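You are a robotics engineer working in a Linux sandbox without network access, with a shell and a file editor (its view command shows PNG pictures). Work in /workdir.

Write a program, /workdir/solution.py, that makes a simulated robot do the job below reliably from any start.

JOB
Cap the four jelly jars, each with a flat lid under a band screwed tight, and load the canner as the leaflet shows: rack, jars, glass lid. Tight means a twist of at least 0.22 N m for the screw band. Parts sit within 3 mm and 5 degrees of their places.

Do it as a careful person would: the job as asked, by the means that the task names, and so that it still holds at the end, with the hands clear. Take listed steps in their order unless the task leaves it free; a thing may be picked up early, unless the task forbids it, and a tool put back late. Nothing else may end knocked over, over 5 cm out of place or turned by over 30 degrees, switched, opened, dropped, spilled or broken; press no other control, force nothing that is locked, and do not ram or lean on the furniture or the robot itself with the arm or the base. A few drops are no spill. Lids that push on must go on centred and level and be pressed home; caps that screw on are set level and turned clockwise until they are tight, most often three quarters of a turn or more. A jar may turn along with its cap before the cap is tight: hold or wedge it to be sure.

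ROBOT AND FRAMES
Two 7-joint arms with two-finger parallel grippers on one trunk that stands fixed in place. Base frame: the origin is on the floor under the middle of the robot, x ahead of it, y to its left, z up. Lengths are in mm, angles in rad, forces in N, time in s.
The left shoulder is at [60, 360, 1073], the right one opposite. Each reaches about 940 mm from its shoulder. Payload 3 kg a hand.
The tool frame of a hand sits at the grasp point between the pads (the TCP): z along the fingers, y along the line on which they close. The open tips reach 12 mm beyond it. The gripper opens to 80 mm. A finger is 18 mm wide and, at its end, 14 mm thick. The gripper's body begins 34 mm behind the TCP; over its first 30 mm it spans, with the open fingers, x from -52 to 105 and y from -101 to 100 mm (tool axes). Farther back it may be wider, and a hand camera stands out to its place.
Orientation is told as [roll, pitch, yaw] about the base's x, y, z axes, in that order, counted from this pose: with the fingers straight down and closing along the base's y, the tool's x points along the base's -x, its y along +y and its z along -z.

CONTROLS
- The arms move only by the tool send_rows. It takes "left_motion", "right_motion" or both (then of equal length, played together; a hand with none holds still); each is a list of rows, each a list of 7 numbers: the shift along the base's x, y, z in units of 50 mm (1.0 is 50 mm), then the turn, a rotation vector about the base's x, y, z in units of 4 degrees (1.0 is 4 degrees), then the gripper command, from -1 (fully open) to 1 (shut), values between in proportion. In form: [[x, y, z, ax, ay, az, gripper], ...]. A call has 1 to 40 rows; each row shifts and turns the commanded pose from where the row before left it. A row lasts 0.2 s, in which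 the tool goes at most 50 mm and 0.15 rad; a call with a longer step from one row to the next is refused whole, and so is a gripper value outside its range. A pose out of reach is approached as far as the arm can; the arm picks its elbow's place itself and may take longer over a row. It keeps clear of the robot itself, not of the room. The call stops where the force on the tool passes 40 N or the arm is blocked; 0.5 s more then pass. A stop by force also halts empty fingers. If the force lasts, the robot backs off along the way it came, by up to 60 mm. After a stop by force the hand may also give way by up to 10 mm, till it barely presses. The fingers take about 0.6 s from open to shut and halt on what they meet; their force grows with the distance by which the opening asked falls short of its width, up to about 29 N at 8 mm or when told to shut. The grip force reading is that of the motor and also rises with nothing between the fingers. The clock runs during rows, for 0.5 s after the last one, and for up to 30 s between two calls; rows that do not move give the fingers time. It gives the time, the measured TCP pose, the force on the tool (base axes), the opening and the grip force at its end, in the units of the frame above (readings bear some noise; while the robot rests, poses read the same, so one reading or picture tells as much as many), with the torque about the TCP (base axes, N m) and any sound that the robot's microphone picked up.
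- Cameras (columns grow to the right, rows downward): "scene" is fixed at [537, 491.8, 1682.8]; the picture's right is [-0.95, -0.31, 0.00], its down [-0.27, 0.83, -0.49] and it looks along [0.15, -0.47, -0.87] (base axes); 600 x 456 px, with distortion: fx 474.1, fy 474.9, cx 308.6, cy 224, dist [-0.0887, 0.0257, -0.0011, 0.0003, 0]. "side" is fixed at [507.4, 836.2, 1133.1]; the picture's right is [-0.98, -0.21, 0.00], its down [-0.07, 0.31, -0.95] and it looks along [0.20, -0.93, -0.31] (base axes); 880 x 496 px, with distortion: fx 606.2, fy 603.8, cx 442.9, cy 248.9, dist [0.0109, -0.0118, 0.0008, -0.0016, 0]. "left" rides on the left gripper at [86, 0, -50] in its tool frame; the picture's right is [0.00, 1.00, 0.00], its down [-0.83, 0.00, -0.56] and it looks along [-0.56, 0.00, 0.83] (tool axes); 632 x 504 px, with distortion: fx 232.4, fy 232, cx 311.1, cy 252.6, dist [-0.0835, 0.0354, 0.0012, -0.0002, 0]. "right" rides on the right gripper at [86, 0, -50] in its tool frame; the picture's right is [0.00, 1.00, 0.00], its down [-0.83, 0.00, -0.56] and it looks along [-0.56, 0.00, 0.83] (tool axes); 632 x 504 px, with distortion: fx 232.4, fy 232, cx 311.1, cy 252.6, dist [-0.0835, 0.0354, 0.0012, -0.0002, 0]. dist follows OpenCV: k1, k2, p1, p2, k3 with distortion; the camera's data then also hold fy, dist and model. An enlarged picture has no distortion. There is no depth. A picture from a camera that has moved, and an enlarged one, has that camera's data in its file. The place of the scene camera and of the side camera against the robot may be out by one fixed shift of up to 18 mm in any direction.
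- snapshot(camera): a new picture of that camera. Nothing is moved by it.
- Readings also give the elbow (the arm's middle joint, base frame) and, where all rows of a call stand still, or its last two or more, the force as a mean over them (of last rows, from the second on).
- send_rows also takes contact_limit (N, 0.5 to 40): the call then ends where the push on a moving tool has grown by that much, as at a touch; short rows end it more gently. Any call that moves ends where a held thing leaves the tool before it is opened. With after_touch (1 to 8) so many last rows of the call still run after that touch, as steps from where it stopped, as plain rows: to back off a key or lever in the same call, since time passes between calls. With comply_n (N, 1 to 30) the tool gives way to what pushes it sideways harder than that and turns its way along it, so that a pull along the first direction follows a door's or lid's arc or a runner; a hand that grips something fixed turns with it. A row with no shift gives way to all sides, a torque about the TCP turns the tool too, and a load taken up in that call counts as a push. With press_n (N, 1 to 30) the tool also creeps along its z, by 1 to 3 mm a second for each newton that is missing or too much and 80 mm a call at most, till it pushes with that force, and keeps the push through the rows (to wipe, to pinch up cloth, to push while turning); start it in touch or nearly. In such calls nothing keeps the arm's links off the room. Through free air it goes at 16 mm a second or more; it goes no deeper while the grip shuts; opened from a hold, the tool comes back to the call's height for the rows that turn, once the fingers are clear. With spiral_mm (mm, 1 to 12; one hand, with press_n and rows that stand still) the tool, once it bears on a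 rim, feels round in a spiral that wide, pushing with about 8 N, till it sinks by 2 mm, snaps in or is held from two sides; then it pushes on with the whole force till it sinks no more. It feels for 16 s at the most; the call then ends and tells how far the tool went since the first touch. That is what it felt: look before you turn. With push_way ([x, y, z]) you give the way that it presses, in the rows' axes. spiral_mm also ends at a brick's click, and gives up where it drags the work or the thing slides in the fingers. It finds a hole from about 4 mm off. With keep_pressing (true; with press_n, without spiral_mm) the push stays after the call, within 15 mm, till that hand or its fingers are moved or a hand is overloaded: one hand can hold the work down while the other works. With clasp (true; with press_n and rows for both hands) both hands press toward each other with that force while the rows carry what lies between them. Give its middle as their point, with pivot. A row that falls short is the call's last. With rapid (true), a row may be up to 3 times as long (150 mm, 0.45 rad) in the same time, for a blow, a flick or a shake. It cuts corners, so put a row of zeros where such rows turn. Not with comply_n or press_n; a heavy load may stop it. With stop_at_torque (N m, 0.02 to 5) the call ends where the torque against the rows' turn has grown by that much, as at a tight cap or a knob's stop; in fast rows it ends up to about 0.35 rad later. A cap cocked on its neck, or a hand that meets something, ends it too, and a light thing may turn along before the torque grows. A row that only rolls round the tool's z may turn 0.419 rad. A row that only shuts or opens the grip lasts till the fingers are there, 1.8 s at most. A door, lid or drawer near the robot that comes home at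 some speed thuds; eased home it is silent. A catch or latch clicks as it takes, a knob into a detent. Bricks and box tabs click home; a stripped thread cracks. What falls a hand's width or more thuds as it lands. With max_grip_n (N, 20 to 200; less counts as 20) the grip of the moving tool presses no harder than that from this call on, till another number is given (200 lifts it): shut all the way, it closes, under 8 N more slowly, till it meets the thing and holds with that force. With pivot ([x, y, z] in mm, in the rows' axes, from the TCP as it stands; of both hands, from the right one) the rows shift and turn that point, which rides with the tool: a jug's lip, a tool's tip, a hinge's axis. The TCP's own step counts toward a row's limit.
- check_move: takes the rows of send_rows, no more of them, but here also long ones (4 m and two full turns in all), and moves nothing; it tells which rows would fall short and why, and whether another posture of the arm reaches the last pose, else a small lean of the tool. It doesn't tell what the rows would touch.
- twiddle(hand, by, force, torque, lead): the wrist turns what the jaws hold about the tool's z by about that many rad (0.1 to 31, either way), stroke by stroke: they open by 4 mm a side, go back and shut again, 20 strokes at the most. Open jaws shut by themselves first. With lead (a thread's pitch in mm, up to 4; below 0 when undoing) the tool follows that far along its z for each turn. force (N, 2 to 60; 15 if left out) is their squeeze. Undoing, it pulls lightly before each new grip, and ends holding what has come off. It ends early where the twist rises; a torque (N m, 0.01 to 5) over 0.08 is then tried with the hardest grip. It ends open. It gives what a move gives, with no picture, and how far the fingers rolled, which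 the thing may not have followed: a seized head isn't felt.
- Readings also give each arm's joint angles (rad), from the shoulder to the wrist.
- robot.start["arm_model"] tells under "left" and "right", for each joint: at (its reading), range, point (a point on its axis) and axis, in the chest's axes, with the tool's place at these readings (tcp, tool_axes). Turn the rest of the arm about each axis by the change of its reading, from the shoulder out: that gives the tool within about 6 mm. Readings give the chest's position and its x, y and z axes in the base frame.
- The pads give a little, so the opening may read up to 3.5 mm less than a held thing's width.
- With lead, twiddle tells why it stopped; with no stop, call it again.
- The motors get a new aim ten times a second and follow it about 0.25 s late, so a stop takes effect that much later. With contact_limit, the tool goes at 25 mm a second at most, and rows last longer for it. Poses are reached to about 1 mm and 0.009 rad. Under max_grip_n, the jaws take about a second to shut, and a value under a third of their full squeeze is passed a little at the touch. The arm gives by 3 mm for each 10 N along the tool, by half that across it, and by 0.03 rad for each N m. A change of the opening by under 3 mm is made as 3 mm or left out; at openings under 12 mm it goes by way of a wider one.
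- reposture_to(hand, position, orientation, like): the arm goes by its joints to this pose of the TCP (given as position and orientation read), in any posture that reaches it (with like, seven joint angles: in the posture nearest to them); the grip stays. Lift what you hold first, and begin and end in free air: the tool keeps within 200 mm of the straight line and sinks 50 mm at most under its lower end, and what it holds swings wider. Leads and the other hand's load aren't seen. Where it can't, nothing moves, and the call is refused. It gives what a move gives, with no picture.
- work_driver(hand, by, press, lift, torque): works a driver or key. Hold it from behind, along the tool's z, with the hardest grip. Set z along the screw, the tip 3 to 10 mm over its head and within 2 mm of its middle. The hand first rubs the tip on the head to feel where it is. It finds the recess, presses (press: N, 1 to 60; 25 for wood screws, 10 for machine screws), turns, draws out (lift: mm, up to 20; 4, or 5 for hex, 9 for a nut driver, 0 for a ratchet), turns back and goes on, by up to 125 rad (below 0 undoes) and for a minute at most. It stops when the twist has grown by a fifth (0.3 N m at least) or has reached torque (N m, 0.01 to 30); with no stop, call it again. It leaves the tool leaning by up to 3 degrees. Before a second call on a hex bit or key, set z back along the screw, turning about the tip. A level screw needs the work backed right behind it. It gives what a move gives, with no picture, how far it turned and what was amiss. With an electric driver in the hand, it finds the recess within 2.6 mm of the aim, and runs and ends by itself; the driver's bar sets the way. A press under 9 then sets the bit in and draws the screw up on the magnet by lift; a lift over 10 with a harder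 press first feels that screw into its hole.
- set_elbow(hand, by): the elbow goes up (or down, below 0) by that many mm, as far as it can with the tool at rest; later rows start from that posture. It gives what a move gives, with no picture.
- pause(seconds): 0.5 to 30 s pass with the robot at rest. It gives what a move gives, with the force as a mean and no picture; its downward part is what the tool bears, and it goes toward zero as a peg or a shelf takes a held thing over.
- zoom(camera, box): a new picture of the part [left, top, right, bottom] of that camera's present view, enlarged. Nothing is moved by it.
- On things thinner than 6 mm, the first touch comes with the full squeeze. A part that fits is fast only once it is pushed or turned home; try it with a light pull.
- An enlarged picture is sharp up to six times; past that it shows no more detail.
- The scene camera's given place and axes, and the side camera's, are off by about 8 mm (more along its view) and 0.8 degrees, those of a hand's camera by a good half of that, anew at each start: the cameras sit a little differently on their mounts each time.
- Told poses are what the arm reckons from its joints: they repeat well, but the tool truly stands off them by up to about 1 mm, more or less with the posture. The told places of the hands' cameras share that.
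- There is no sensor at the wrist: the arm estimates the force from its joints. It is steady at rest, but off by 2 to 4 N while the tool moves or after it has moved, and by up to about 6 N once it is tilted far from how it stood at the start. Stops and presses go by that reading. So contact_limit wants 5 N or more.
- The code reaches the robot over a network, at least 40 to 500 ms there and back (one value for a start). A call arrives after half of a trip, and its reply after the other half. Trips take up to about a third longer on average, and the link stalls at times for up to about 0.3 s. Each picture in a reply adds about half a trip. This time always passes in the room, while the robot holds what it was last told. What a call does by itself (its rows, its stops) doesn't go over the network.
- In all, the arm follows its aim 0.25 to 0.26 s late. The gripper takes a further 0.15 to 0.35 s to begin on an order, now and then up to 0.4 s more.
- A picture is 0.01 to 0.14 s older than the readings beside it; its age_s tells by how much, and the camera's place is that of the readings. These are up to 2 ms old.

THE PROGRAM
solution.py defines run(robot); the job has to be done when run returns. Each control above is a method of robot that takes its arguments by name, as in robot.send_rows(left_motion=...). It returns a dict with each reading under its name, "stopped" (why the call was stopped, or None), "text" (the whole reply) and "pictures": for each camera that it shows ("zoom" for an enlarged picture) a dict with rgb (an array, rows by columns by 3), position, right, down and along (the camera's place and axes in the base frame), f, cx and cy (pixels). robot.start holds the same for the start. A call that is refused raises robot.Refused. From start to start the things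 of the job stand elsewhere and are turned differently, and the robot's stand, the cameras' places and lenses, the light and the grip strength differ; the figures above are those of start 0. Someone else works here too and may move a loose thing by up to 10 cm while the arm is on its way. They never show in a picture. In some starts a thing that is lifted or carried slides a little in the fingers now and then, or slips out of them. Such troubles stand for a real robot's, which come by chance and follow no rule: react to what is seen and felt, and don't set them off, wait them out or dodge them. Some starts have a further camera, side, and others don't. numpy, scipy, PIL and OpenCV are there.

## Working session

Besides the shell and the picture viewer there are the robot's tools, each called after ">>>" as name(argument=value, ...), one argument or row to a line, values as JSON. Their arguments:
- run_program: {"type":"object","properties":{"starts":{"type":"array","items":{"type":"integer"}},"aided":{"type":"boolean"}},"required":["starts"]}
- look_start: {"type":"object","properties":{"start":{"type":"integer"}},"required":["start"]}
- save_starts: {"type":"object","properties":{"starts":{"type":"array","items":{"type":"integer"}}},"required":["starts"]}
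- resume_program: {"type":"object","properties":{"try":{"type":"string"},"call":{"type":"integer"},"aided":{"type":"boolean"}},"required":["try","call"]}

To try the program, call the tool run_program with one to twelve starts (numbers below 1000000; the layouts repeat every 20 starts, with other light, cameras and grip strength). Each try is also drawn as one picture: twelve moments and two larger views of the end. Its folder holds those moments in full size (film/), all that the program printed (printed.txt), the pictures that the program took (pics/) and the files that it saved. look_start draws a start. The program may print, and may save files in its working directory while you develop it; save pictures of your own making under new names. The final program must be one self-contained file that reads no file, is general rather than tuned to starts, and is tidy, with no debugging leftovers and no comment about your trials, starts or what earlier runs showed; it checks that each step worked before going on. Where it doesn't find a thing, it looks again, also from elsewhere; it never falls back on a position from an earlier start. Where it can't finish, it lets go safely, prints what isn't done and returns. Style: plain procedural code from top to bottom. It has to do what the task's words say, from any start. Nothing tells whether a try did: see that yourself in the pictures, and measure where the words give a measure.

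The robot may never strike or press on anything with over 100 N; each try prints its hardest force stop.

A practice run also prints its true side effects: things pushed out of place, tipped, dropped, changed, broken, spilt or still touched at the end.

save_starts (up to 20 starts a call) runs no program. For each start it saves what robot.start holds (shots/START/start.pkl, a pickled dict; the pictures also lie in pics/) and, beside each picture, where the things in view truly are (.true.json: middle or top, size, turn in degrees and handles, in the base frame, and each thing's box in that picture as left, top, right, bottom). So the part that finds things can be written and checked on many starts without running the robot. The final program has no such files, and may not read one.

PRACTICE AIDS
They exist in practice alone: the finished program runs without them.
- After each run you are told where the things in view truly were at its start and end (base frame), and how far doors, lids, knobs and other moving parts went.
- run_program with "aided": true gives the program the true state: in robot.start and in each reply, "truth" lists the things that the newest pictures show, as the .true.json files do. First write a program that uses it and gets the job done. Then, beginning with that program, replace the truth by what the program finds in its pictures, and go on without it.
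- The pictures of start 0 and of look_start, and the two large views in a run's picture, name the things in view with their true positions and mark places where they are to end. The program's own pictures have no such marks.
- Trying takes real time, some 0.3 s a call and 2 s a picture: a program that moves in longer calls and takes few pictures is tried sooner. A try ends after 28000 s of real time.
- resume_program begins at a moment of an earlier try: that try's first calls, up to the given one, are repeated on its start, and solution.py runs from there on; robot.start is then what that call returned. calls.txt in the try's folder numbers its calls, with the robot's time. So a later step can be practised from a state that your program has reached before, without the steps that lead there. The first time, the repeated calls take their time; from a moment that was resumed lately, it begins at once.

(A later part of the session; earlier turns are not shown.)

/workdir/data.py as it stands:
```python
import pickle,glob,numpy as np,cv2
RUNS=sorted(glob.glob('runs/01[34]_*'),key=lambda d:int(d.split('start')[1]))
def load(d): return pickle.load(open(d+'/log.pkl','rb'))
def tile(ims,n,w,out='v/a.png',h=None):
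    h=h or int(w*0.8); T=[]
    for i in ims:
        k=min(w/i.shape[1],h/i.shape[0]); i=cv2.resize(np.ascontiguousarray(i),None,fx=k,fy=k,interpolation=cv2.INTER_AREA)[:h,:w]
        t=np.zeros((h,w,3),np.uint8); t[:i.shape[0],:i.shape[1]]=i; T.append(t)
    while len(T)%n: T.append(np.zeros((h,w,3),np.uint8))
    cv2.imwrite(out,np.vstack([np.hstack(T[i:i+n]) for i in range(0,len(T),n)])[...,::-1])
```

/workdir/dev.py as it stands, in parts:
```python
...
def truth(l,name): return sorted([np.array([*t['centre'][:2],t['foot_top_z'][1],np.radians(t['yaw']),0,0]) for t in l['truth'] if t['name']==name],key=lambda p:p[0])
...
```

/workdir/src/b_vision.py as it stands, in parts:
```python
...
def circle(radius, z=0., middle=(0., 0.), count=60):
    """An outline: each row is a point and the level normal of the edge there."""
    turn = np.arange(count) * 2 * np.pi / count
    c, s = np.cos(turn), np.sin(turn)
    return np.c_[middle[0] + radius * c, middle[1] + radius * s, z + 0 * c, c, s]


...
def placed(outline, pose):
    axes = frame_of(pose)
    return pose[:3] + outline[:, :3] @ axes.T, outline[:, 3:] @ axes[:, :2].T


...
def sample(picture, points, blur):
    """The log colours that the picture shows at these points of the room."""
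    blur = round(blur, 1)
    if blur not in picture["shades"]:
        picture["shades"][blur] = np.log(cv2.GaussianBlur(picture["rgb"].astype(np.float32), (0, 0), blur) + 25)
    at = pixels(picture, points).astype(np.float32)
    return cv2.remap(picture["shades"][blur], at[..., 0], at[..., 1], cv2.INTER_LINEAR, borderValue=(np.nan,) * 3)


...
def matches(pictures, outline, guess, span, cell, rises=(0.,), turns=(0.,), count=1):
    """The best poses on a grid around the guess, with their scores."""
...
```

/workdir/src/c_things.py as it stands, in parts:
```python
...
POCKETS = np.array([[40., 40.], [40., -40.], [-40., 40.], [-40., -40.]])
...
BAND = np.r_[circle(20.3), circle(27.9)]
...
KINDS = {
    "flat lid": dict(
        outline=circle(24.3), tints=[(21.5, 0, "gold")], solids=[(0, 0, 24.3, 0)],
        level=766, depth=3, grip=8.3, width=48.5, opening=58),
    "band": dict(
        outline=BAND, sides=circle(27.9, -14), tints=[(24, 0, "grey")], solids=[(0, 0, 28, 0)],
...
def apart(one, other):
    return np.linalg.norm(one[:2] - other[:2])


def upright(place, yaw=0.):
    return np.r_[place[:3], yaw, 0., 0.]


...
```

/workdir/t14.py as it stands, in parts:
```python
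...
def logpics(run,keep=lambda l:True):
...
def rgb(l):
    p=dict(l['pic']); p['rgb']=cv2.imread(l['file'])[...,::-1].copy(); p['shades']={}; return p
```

View /workdir/v/m.png

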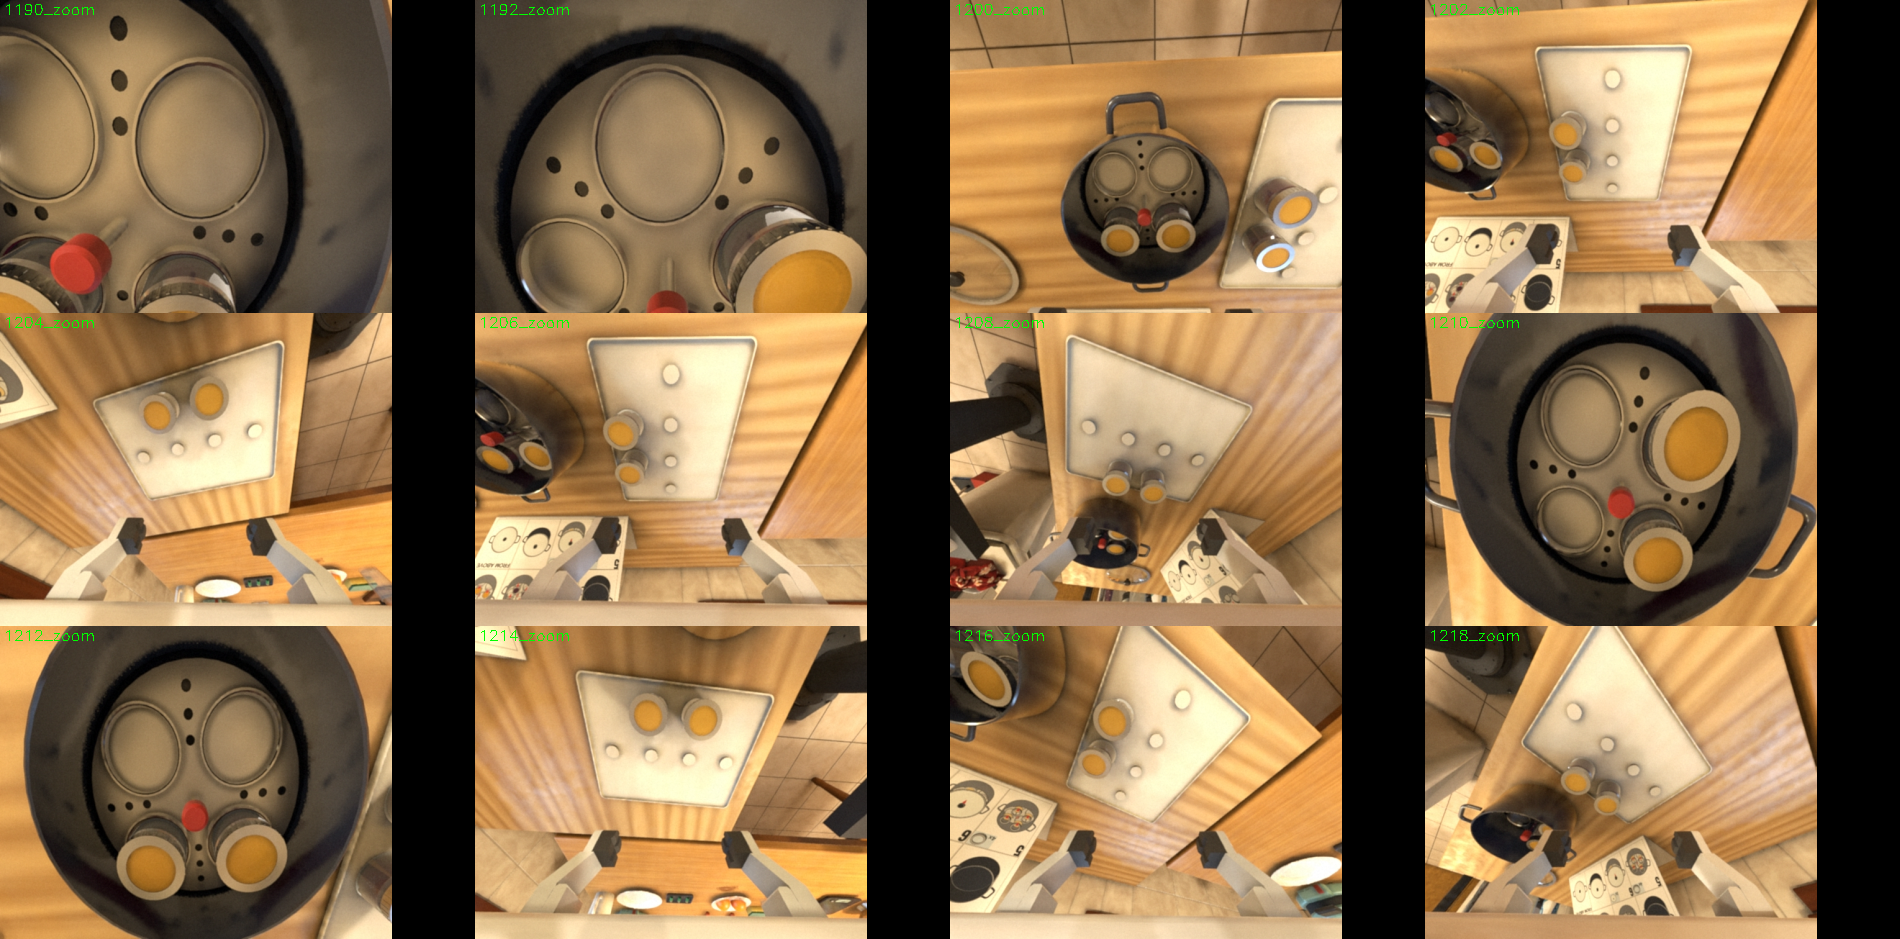

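>>> save_starts(
  starts=[100,200,201,202,203,204,205,206,207,208,209,210,211,212,213,214,215,216,217,218],
)

```text
shots/100: start.pkl, pics/000_scene.true.json, pics/000_right.true.json, pics/000_left.true.json, pics/000_side.true.json
shots/200: start.pkl, pics/000_scene.true.json, pics/000_right.true.json, pics/000_left.true.json, pics/000_side.true.json
shots/201: start.pkl, pics/000_scene.true.json, pics/000_right.true.json, pics/000_left.true.json, pics/000_side.true.json
shots/202: start.pkl, pics/000_scene.true.json, pics/000_right.true.json, pics/000_left.true.json, pics/000_side.true.json
shots/203: start.pkl, pics/000_scene.true.json, pics/000_right.true.json, pics/000_left.true.json, pics/000_side.true.json
shots/204: start.pkl, pics/000_scene.true.json, pics/000_right.true.json, pics/000_left.true.json, pics/000_side.true.json
shots/205: start.pkl, pics/000_scene.true.json, pics/000_right.true.json, pics/000_left.true.json, pics/000_side.true.json
shots/206: start.pkl, pics/000_scene.true.json, pics/000_right.true.json, pics/000_left.true.json, pics/000_side.true.json
shots/207: start.pkl, pics/000_scene.true.json, pics/000_right.true.json, pics/000_left.true.json, pics/000_side.true.json
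shots/208: start.pkl, pics/000_scene.true.json, pics/000_right.true.json, pics/000_left.true.json, pics/000_side.true.json
shots/209: start.pkl, pics/000_scene.true.json, pics/000_right.true.json, pics/000_left.true.json, pics/000_side.true.json
shots/210: start.pkl, pics/000_scene.true.json, pics/000_right.true.json, pics/000_left.true.json, pics/000_side.true.json
shots/211: start.pkl, pics/000_scene.true.json, pics/000_right.true.json, pics/000_left.true.json, pics/000_side.true.json
shots/212: start.pkl, pics/000_scene.true.json, pics/000_right.true.json, pics/000_left.true.json, pics/000_side.true.json
shots/213: start.pkl, pics/000_scene.true.json, pics/000_right.true.json, pics/000_left.true.json, pics/000_side.true.json
shots/214: start.pkl, pics/000_scene.true.json, pics/000_right.true.json, pics/000_left.true.json, pics/000_side.true.json
shots/215: start.pkl, pics/000_scene.true.json, pics/000_right.true.json, pics/000_left.true.json, pics/000_side.true.json
shots/216: start.pkl, pics/000_scene.true.json, pics/000_right.true.json, pics/000_left.true.json, pics/000_side.true.json
shots/217: start.pkl, pics/000_scene.true.json, pics/000_right.true.json, pics/000_left.true.json, pics/000_side.true.json
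shots/218: start.pkl, pics/000_scene.true.json, pics/000_right.true.json, pics/000_left.true.json, pics/000_side.true.json
```

```bash
cd /workdir && ls shots | tr '\n' ' '; ls shots/100 shots/100/pics; python3 -c "
import json;d=json.load(open('shots/100/pics/000_left.true.json'));print(str(d)[:700])"; cat dev.py | head -40; cat runs/024_start100/pics/1210_zoom.json | tr -d ' \n' | cut -c1-600
```

```text
0 1 10 100 11 12 13 14 15 16 17 18 19 2 200 201 202 203 204 205 206 207 208 209 210 211 212 213 214 215 216 217 218 3 4 5 6 7 8 9 shots/100:
pics
start.pkl

shots/100/pics:
000_left.json
000_left.png
000_left.true.json
000_right.json
000_right.png
000_right.true.json
000_scene.json
000_scene.png
000_scene.true.json
000_side.json
000_side.png
000_side.true.json
{'time_s': 0.0, 'things': [{'name': 'enamel canner', 'centre': [697.0, -32.0, 800.0], 'size': [273.0, 204.0, 100.0], 'yaw': 3.0, 'tilt': 0, 'foot_top_z': [750.0, 850.0], 'box': [96, 223, 223, 333]}, {'name': 'jar rack', 'centre': [650.0, -278.0, 792.0], 'size': [188.0, 188.0, 84.0], 'yaw': -89.0, 'tilt': 0, 'foot_top_z': [750.0, 834.0], 'box': [-1, 205, 109, 279]}, {'name': 'glass canner lid', 'centre': [840.0, -400.0, 771.0], 'size': [210.0, 210.0, 43.0], 'yaw': -90.0, 'tilt': 0, 'foot_top_z': [750.0, 793.0], 'box': [4, 277, 105, 334]}, {'name': 'grape jelly jar', 'centre': [619.0, 172.0, 784.0], 'size': [56.0, 56.0, 60.0], 'yaw': -92.0, 'tilt': 0, 'foot_top_z': [754.0, 814.0], 'box': [242,
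import sys; sys.path.insert(0,'/workdir')
from data import *
np.set_printoptions(suppress=True,linewidth=170,precision=2)
exec(open('/workdir/src/a_motion.py').read()+open('/workdir/src/b_vision.py').read()+open('/workdir/src/c_things.py').read()+open('/workdir/src/d_plan.py').read())
def pic(l):
    p=dict(l['pic']); p['axes']=np.c_[p['right'],p['down'],p['along']]; p['position']=np.array(p['position'],float); p['shades']={}; return p
def truth(l,name): return sorted([np.array([*t['centre'][:2],t['foot_top_z'][1],np.radians(t['yaw']),0,0]) for t in l['truth'] if t['name']==name],key=lambda p:p[0])
def overlay(p,items,k=1):
    im=cv2.resize(np.ascontiguousarray(p['rgb']),None,fx=k,fy=k,interpolation=cv2.INTER_CUBIC)
    for outline,pose in items:
        for u,v in pixels(p,placed(outline,pose)[0]):
            cv2.circle(im,(int((u+.5)*k*16-8),int((v+.5)*k*16-8)),14,(0,255,0),-1,cv2.LINE_AA,4)
    return im
{"position":[684.2,7.6,1019.1],"right":[0.9607,0.2777,-0.0003],"down":[0.2298,-0.7944,0.5623],"along":[0.1559,-0.5402,-0.8269],"f":419.0,"cx":305.4,"cy":481.4,"age_s":0.033}
```

```bash
cd /workdir && cat > t25.py <<'E'
from dev import *
import pickle,json,os
rows=[]
for s in sorted(os.listdir('shots'),key=int):
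    st=pickle.load(open(f'shots/{s}/start.pkl','rb')); p=dict(st['pictures']['left']); p['axes']=np.c_[p['right'],p['down'],p['along']]; p['position']=np.array(p['position'],float); p['shades']={}
    l={'truth':json.load(open(f'shots/{s}/pics/000_left.true.json'))['things']}
    def col(pose,r,z):
        c=sample(p,placed(circle(r,z),pose)[0][None],0.6)[0]; c=c[np.isfinite(c).all(1)]
        if not len(c): return [np.nan]*3
        r,g,b=np.median(c,0); return g-b,r-2*g+b,r-b
    out={}
    for name,kind,r,z in(('flat jar lid','flat lid',21.5,0),('screw band','band',24,0),('grape jelly jar','open jar',9,-6.5)):
        v=[]
        for t in truth(l,name)[:3]:
            q,sc=matches([p],KINDS[kind]['outline'],t,10,1.)[0]
            if sc>0.4: v.append(col(q,r,z))
        out[kind]=np.nanmedian(v,0) if v else np.full(3,np.nan)
    t=truth(l,'canning tray')[0]; t[2]=754
    out['tray']=np.array(col(t,42,0))
    rows.append((int(s),out))
for s,o in sorted(rows,key=lambda r:r[1]['tray'][0]): print(s,*[f"{k[:4]} {v[0]:.2f},{v[1]:.2f}" for k,v in o.items()],sep=' | ')
E
python3 t25.py 2>&1 | awk 'NR<=6||NR>30||NR%5==0'
```

```text
Traceback (most recent call last):
  File "/workdir/t25.py", line 18, in <module>
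    t=truth(l,'canning tray')[0]; t[2]=754
      ~~~~~~~~~~~~~~~~~~~~~~~^^^
IndexError: list index out of range
```

```bash
cd /workdir && sed -i "s/    t=truth(l,'canning tray')\[0\]/    if not truth(l,'canning tray'): continue\n    t=truth(l,'canning tray')[0]/" t25.py && python3 t25.py 2>&1 | awk 'NR<=5||NR>28||NR%5==0'
```

```text
0 | flat 0.44,-0.28 | band -0.01,0.02 | open -0.23,0.69 | tray -0.01,0.07
203 | flat 0.45,-0.23 | band 0.02,0.06 | open -0.23,0.79 | tray 0.00,0.19
207 | flat 0.38,-0.14 | band -0.08,0.04 | open -0.15,0.63 | tray 0.03,0.14
5 | flat 0.43,-0.21 | band -0.06,0.05 | open -0.24,0.79 | tray 0.04,0.12
212 | flat 0.42,-0.21 | band -0.04,-0.03 | open -0.23,0.76 | tray 0.04,0.13
8 | flat 0.35,-0.17 | band 0.01,-0.00 | open -0.26,0.85 | tray 0.07,0.08
200 | flat 0.53,-0.30 | band 0.06,0.02 | open -0.23,0.84 | tray 0.10,0.09
17 | flat 0.57,-0.32 | band -0.01,0.02 | open -0.19,0.73 | tray 0.14,0.07
9 | flat 0.47,-0.21 | band -0.09,-0.01 | open -0.03,0.50 | tray 0.16,0.05
4 | flat 0.63,-0.35 | band -0.07,0.04 | open -0.11,0.63 | tray 0.19,0.02
100 | flat 0.54,-0.31 | band -0.02,-0.02 | open -0.10,0.63 | tray 0.21,-0.02
201 | flat 0.64,-0.35 | band 0.04,-0.01 | open -0.07,0.58 | tray 0.24,-0.08
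204 | flat 0.67,-0.39 | band 0.17,-0.06 | open -0.11,0.57 | tray 0.25,-0.01
```

```bash
cd /workdir && cat data.py | head -30; sed -n 1,14p t14.py | cut -c1-200
```

```text
import pickle,glob,numpy as np,cv2
RUNS=sorted(glob.glob('runs/01[34]_*'),key=lambda d:int(d.split('start')[1]))
def load(d): return pickle.load(open(d+'/log.pkl','rb'))
def tile(ims,n,w,out='v/a.png',h=None):
    h=h or int(w*0.8); T=[]
    for i in ims:
        k=min(w/i.shape[1],h/i.shape[0]); i=cv2.resize(np.ascontiguousarray(i),None,fx=k,fy=k,interpolation=cv2.INTER_AREA)[:h,:w]
        t=np.zeros((h,w,3),np.uint8); t[:i.shape[0],:i.shape[1]]=i; T.append(t)
    while len(T)%n: T.append(np.zeros((h,w,3),np.uint8))
    cv2.imwrite(out,np.vstack([np.hstack(T[i:i+n]) for i in range(0,len(T),n)])[...,::-1])
from dev import *
import json
def logpics(run,keep=lambda l:True):
    L=[l for l in load(run) if 'pose' in l and keep(l)]
    J={f:json.load(open(f)) for f in glob.glob(run+'/pics/*_zoom.json')}
    for l in L:
        p=l['pic']
        f=[f for f,j in J.items() if abs(j['f']-p['f'])<1e-2 and abs(j['cx']-p['cx'])<1e-2 and abs(j['cy']-p['cy'])<1e-2 and np.allclose(j['right'],p['right'],atol=1e-4) and np.allclose(j['along'],p['
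        if not f: continue
        l['file']=f[0][:-5]+'.png'
        yield l
def rgb(l):
    p=dict(l['pic']); p['rgb']=cv2.imread(l['file'])[...,::-1].copy(); p['shades']={}; return p
```

```bash
cd /workdir && cat > t26.py <<'E'
from dev import *
import json
exec('\n'.join(open('t14.py').read().split('\n')[1:14]))
def col(p,pose,r,z):
    c=sample(p,placed(circle(r,z),pose)[0][None],0.8)[0]; c=c[np.isfinite(c).all(1)]
    r,g,b=np.median(c,0); return g-b
from collections import defaultdict
for run in sorted(glob.glob('runs/02[12]_*')):
    d=defaultdict(list); miss=[]
    for l in logpics(run,lambda l:l['where'].endswith('locate') and l['support']>0.5 and l['kind'] in('lid','band','capped','lidded','rack')):
        p=rgb(l);k=l['kind'];q=l['pose']
        if k in('lid','lidded'): d['gold'].append(col(p,q,21.5,0))
        if k=='band': d['band'].append(col(p,q,24,0)); d['hole'].append(col(p,q,12,-13))
        if k=='capped': d['band'].append(col(p,q,24,0)); d['cgold'].append(col(p,q,12,-1)); d['diff'].append(d['cgold'][-1]-d['band'][-1])
        if k=='rack': d['rack'].append(col(p,q,20,0))
    print(run[5:],*[f"{k} {min(d[k]):.2f}..{max(d[k]):.2f}" for k in('gold','cgold','band','diff','hole','rack') if d[k]],sep=' | ')
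def J(run,n):
    j=json.load(open(f'runs/{run}/pics/{n}_zoom.json')); return dict(j,position=np.array(j['position']),axes=np.c_[j['right'],j['down'],j['along']],shades={},rgb=cv2.imread(f'runs/{run}/pics/{n}_zoom.png')[...,::-1].copy())
ps=[J('024_start100',n) for n in(1210,1212)]
for q,s in matches(ps,BAND,upright(np.array([697,-32,819.])),75,1.7,(-4,0,4,8,12),count=5): print(q[:3],round(s,2),[(round(col(p,q,24,0),2),round(col(p,q,12,-1),2)) for p in ps])
E
python3 t26.py | sed 's/np.float32//g'
```

```text
021_start0 | gold 0.57..0.63 | cgold 0.49..0.69 | band -0.03..0.13 | diff 0.47..0.63 | hole 0.02..0.09 | rack 0.07..0.14
021_start3 | gold 0.61..0.67 | cgold 0.56..0.78 | band 0.09..0.26 | diff 0.38..0.57 | hole 0.11..0.15 | rack 0.16..0.21
021_start4 | gold 0.71..0.77 | cgold 0.66..0.80 | band 0.14..0.27 | diff 0.47..0.60 | hole 0.10..0.22 | rack 0.22..0.25
021_start5 | gold 0.58..0.63 | cgold 0.51..0.69 | band -0.01..0.09 | diff 0.48..0.65 | hole 0.04..0.17 | rack 0.08..0.13
021_start6 | gold 0.61..0.64 | cgold 0.55..0.76 | band 0.01..0.20 | diff 0.45..0.61 | hole 0.05..0.14 | rack 0.14..0.18
021_start7 | gold 0.63..0.65 | cgold 0.50..0.67 | band 0.01..0.17 | diff 0.35..0.62 | hole 0.02..0.16
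022_start10 | gold 0.67..0.74 | cgold 0.64..0.78 | band 0.11..0.19 | diff 0.51..0.63 | hole 0.11..0.17 | rack 0.18..0.20
022_start11 | gold 0.64..0.71 | cgold 0.60..0.75 | band 0.07..0.19 | diff 0.50..0.60 | hole 0.08..0.10 | rack 0.13..0.16
022_start12 | gold 0.63..0.69 | cgold 0.55..0.76 | band 0.08..0.22 | diff 0.43..0.58 | hole 0.09..0.11 | rack 0.12..0.18
022_start13 | gold 0.64..0.70 | cgold 0.59..0.72 | band 0.09..0.21 | diff 0.47..0.59 | hole 0.10..0.17 | rack 0.17..0.22
022_start14 | gold 0.62..0.65 | cgold 0.57..0.75 | band 0.04..0.22 | diff 0.44..0.60 | hole 0.04..0.12 | rack 0.13..0.19
022_start15 | gold 0.60..0.69 | cgold 0.59..0.74 | band 0.06..0.17 | diff 0.51..0.63 | hole 0.06..0.11 | rack 0.13..0.19
022_start16 | gold 0.68..0.73 | cgold 0.60..0.77 | band 0.09..0.24 | diff 0.46..0.64 | hole 0.05..0.18 | rack 0.19..0.21
022_start17 | gold 0.64..0.69 | cgold 0.57..0.72 | band 0.09..0.19 | diff 0.47..0.58 | hole 0.08..0.15 | rack 0.14..0.17
022_start18 | gold 0.72..0.77 | cgold 0.65..0.80 | band 0.13..0.25 | diff 0.48..0.62 | hole 0.15..0.20 | rack 0.22..0.25
022_start7 | gold 0.61..0.65 | cgold 0.54..0.70 | band 0.01..0.18 | diff 0.46..0.61 | hole 0.02..0.18 | rack 0.11..0.15
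022_start8 | gold 0.64..0.67 | cgold 0.55..0.73 | band 0.03..0.14 | diff 0.48..0.65 | hole 0.06..0.13 | rack 0.11..0.16
022_start9 | gold 0.67..0.71 | cgold 0.61..0.77 | band 0.06..0.21 | diff 0.50..0.63 | hole 0.07..0.20 | rack 0.17..0.21
[741.2 -66.  815. ] 0.85 [((0.29), (0.85)), ((0.31), (0.86))]
[734.4  17.3 819. ] 0.83 [((0.29), (0.83)), ((0.29), (0.86))]
[654.5   2.  815. ] 0.56 [((0.24), (0.26)), ((0.26), (0.27))]
[664.7 -54.1 815. ] 0.56 [((0.27), (0.3)), ((0.27), (0.31))]
[681.7  24.1 823. ] 0.22 [((0.24), (0.3)), ((0.21), (0.26))]
```

```bash
cd /workdir && cat > t27.py <<'E'
from dev import *
import json
from collections import defaultdict
def col(p,pose,r,z):
    c=sample(p,placed(circle(r,z),pose)[0][None],0.8)[0]; c=c[np.isfinite(c).all(1)]
    if not len(c): return np.nan,np.nan
    r,g,b=np.median(c,0); return g-b,r-2*g+b
for run in sorted(glob.glob('runs/02[12]_*')):
    J={f:json.load(open(f)) for f in glob.glob(run+'/pics/*_zoom.json')}
    d=defaultdict(list)
    for n,l in enumerate([l for l in load(run) if l['where']=='goods' and l['truth']][:2]):
        ps=[]
        for p in l['pics']:
            f=[f for f,j in J.items() if abs(j['f']-p['f'])<1e-2 and abs(j['cx']-p['cx'])<1e-2 and abs(j['cy']-p['cy'])<1e-2 and np.allclose(j['right'],p['right'],atol=1e-4)]
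            if f: ps.append(dict(p,rgb=cv2.imread(f[0][:-5]+'.png')[...,::-1].copy(),shades={}))
        for name,kind,r,z in(('flat jar lid','flat lid',21.5,0),('screw band','band',24,0),('grape jelly jar','open jar',9,-6.5)):
            for t in truth(l,name):
                p=min(ps,key=lambda p:apart(p['position'],t))
                q,s=matches([p],KINDS[kind]['outline'],t,10,1.)[0]
                if s>0.45:
                    c=col(p,q,r,z); d[kind[:4]+str(n)].append(c[kind=='open jar'])
                    if kind=='flat lid': d['floor'].append(col(p,q,33,-12)[0])
                    if kind!='open jar': d['red?'].append(c[1])
    print(run[5:],*[f"{k} {min(d[k]):.2f}..{max(d[k]):.2f}" for k in('flat0','flat1','band1','floor','open1','red?') if d[k]],sep=' | ')
E
python3 t27.py
```

```text
021_start0 | flat0 0.53..0.59 | flat1 0.34..0.57 | band1 -0.07..0.06 | floor -0.04..0.08 | open1 0.56..0.76 | red? -0.40..0.04
021_start3 | flat0 0.59..0.67 | flat1 0.57..0.67 | band1 -0.10..0.20 | floor 0.09..0.18 | open1 0.50..0.73 | red? -0.37..0.04
021_start4 | flat0 0.70..0.75 | flat1 0.60..0.74 | band1 0.15..0.20 | floor 0.19..0.24 | open1 0.45..0.64 | red? -0.45..0.01
021_start5 | flat0 0.51..0.61 | flat1 0.32..0.58 | band1 -0.02..0.10 | floor 0.00..0.11 | open1 0.67..0.85 | red? -0.36..0.07
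021_start6 | flat0 0.58..0.62 | flat1 0.54..0.60 | band1 -0.04..0.13 | floor 0.01..0.13 | open1 0.60..0.76 | red? -0.40..0.04
021_start7 | flat0 0.48..0.60 | flat1 0.52..0.62 | band1 -0.06..0.10 | floor 0.01..0.11 | open1 0.62..0.84 | red? -0.42..0.00
022_start10 | flat0 0.63..0.65 | flat1 0.54..0.70 | band1 0.08..0.21 | floor 0.14..0.19 | open1 0.53..0.72 | red? -0.41..0.05
022_start11 | flat0 0.58..0.64 | flat1 0.53..0.64 | band1 -0.01..0.19 | floor 0.10..0.14 | open1 0.46..0.67 | red? -0.38..0.05
022_start12 | flat0 0.62..0.67 | flat1 0.46..0.64 | band1 0.01..0.16 | floor 0.06..0.14 | open1 0.53..0.75 | red? -0.34..0.09
022_start13 | flat0 0.61..0.66 | flat1 0.61..0.66 | band1 -0.02..0.20 | floor 0.12..0.19 | open1 0.54..0.74 | red? -0.37..0.08
022_start14 | flat0 0.54..0.63 | flat1 0.37..0.62 | band1 -0.06..0.13 | floor 0.02..0.08 | open1 0.65..0.82 | red? -0.42..0.03
022_start15 | flat0 0.53..0.56 | flat1 0.47..0.64 | band1 0.03..0.16 | floor 0.09..0.14 | open1 0.51..0.72 | red? -0.33..0.07
022_start16 | flat0 0.61..0.64 | flat1 0.57..0.69 | band1 0.14..0.17 | floor 0.16..0.18 | open1 0.50..0.76 | red? -0.40..0.00
022_start17 | flat0 0.60..0.65 | flat1 0.54..0.65 | band1 0.06..0.12 | floor 0.07..0.18 | open1 0.47..0.71 | red? -0.38..0.04
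022_start18 | flat0 0.70..0.70 | flat1 0.65..0.71 | band1 0.11..0.21 | floor 0.18..0.22 | open1 0.44..0.64 | red? -0.45..0.05
022_start7 | flat0 0.52..0.62 | flat1 0.51..0.62 | band1 -0.05..0.10 | floor 0.01..0.12 | open1 0.62..0.84 | red? -0.43..0.01
022_start8 | flat0 0.54..0.66 | flat1 0.55..0.64 | band1 0.01..0.17 | floor 0.03..0.16 | open1 0.68..0.89 | red? -0.41..0.05
022_start9 | flat0 0.62..0.65 | flat1 0.62..0.68 | band1 0.08..0.20 | floor 0.15..0.21 | open1 0.50..0.78 | red? -0.37..0.12
```

```bash
cd /workdir && cat > t28.py <<'E'
from dev import *
import sys
A=[]
for run in sorted(glob.glob(f'runs/{sys.argv[1]}_*')):
    L=[l for l in load(run) if 'pose' in l]; o=[]
    for l in L:
        if l['where']=='load_jar/locate':
            if l['kind']=='canner': c=l
            if l['kind']=='rack': r=l
            if l['kind'].startswith('capped'):
                def near(p,q): 
                    P=placed(np.c_[POCKETS,np.zeros((4,3))],p)[0]; return min(P,key=lambda x:apart(x,q))[:2]
                j=l['pose']; m=j[:2]-near(r['pose'],j); mc=j[:2]-near(c['pose'],j)
                row=[*m,*mc,*(r['pose'][:2]-c['pose'][:2])]
                if l['truth']:
                    T=lambda x:np.array([*x['truth'][0]['centre'],np.radians(x['truth'][0]['yaw']),0,0])
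                    row+=[*(T(l)[:2]-near(T(r),j)),*(T(l)[:2]-near(T(c),j)),*(j[:2]-T(l)[:2]),*(r['pose'][:2]-T(r)[:2]),*(c['pose'][:2]-T(c)[:2]),*(T(r)[:2]-T(c)[:2])]
                A.append(row); o.append(f"{np.hypot(*m):.1f}/{np.hypot(*row[6:8]):.1f}/{np.hypot(*row[8:10]):.1f}")
    print(run[5:],*o,'rack-canner',np.round(row[4:6],1),row[-2:])
A=np.array(A)
for i,n in enumerate('meas_vs_rack meas_vs_canner meas_rack-canner true_vs_rack true_vs_canner jar_err rack_err canner_err true_rack-canner'.split()):
    v=A[:,2*i:2*i+2]; print(n,'mean',v.mean(0),'sd',v.std(0),'max',np.hypot(*v.T).max().round(1))
print('corr',np.corrcoef(A[:,0:2].ravel(),A[:,6:8].ravel())[0,1], 'sd diff',(A[:,0:2]-A[:,6:8]).std(0))
E
python3 t28.py 022 | sed 's/np.float64//g'
```

```text
022_start10 1.2/1.6/1.6 1.0/1.6/1.6 1.0/1.1/1.1 1.0/0.4/0.4 rack-canner [-0.7 -0.6] [(0.0), (0.0)]
022_start11 0.5/0.8/1.5 1.0/2.7/2.3 0.8/0.7/1.3 1.4/1.6/0.9 rack-canner [0.8 1. ] [(0.0), (1.0)]
022_start12 1.7/1.6/2.0 0.5/1.5/1.5 0.7/0.9/1.3 0.4/0.6/0.2 rack-canner [0.8 0.9] [(1.0), (1.0)]
022_start13 1.3/1.6/2.5 0.9/1.1/2.0 1.8/1.2/2.1 0.9/0.7/1.7 rack-canner [1.3 0.3] [(1.0), (0.0)]
022_start14 0.1/0.8/1.7 0.9/0.8/0.7 0.8/1.7/1.7 1.1/1.7/0.8 rack-canner [-0.6  0. ] [(-1.0), (-1.0)]
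022_start15 0.9/0.0/1.0 2.0/2.2/1.4 0.1/0.0/1.0 0.3/1.0/0.0 rack-canner [-0.7 -0.1] [(-1.0), (0.0)]
022_start16 0.2/0.9/0.9 0.6/1.0/1.0 0.6/0.2/0.2 0.8/0.2/0.2 rack-canner [ 0.4 -0. ] [(0.0), (0.0)]
022_start17 0.7/0.8/0.8 1.2/1.3/1.3 0.5/0.8/0.8 0.1/0.8/0.8 rack-canner [ 0.2 -0.9] [(0.0), (0.0)]
022_start18 1.1/1.3/1.3 2.1/2.3/2.3 0.5/0.4/0.4 0.5/0.8/0.8 rack-canner [ 0.1 -0.3] [(0.0), (0.0)]
022_start7 0.5/0.2/1.1 0.8/2.1/1.9 0.2/2.3/1.5 0.9/2.4/1.5 rack-canner [-0.1 -0.2] [(1.0), (0.0)]
022_start8 1.5/1.7/3.4 0.9/1.8/4.2 0.6/0.4/0.9 0.5/0.8/2.5 rack-canner [-1.6  0.4] [(-1.0), (1.0)]
022_start9 1.1/2.2/3.2 0.4/2.2/2.8 1.0/1.0/1.4 1.1/1.4/2.2 rack-canner [-0.  -1.2] [(0.0), (-1.0)]
meas_vs_rack mean [-0.01 -0.22] sd [0.6  0.74] max 2.1
meas_vs_canner mean [ 0.08 -0.32] sd [1.03 1.11] max 3.3
meas_rack-canner mean [ 0.11 -0.06] sd [0.73 0.65] max 1.8
true_vs_rack mean [ 0.02 -0.25] sd [1.03 0.88] max 2.7
true_vs_canner mean [ 0.02 -0.17] sd [1.17 1.21] max 4.2
jar_err mean [-0.26  0.04] sd [0.44 0.61] max 2.0
rack_err mean [-0.25 -0.02] sd [0.8 0.7] max 2.4
canner_err mean [-0.36  0.13] sd [0.43 0.64] max 1.8
true_rack-canner mean [0.   0.08] sd [0.71 0.64] max 1.4
corr 0.7110782451388771 sd diff [0.76 0.59]
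```

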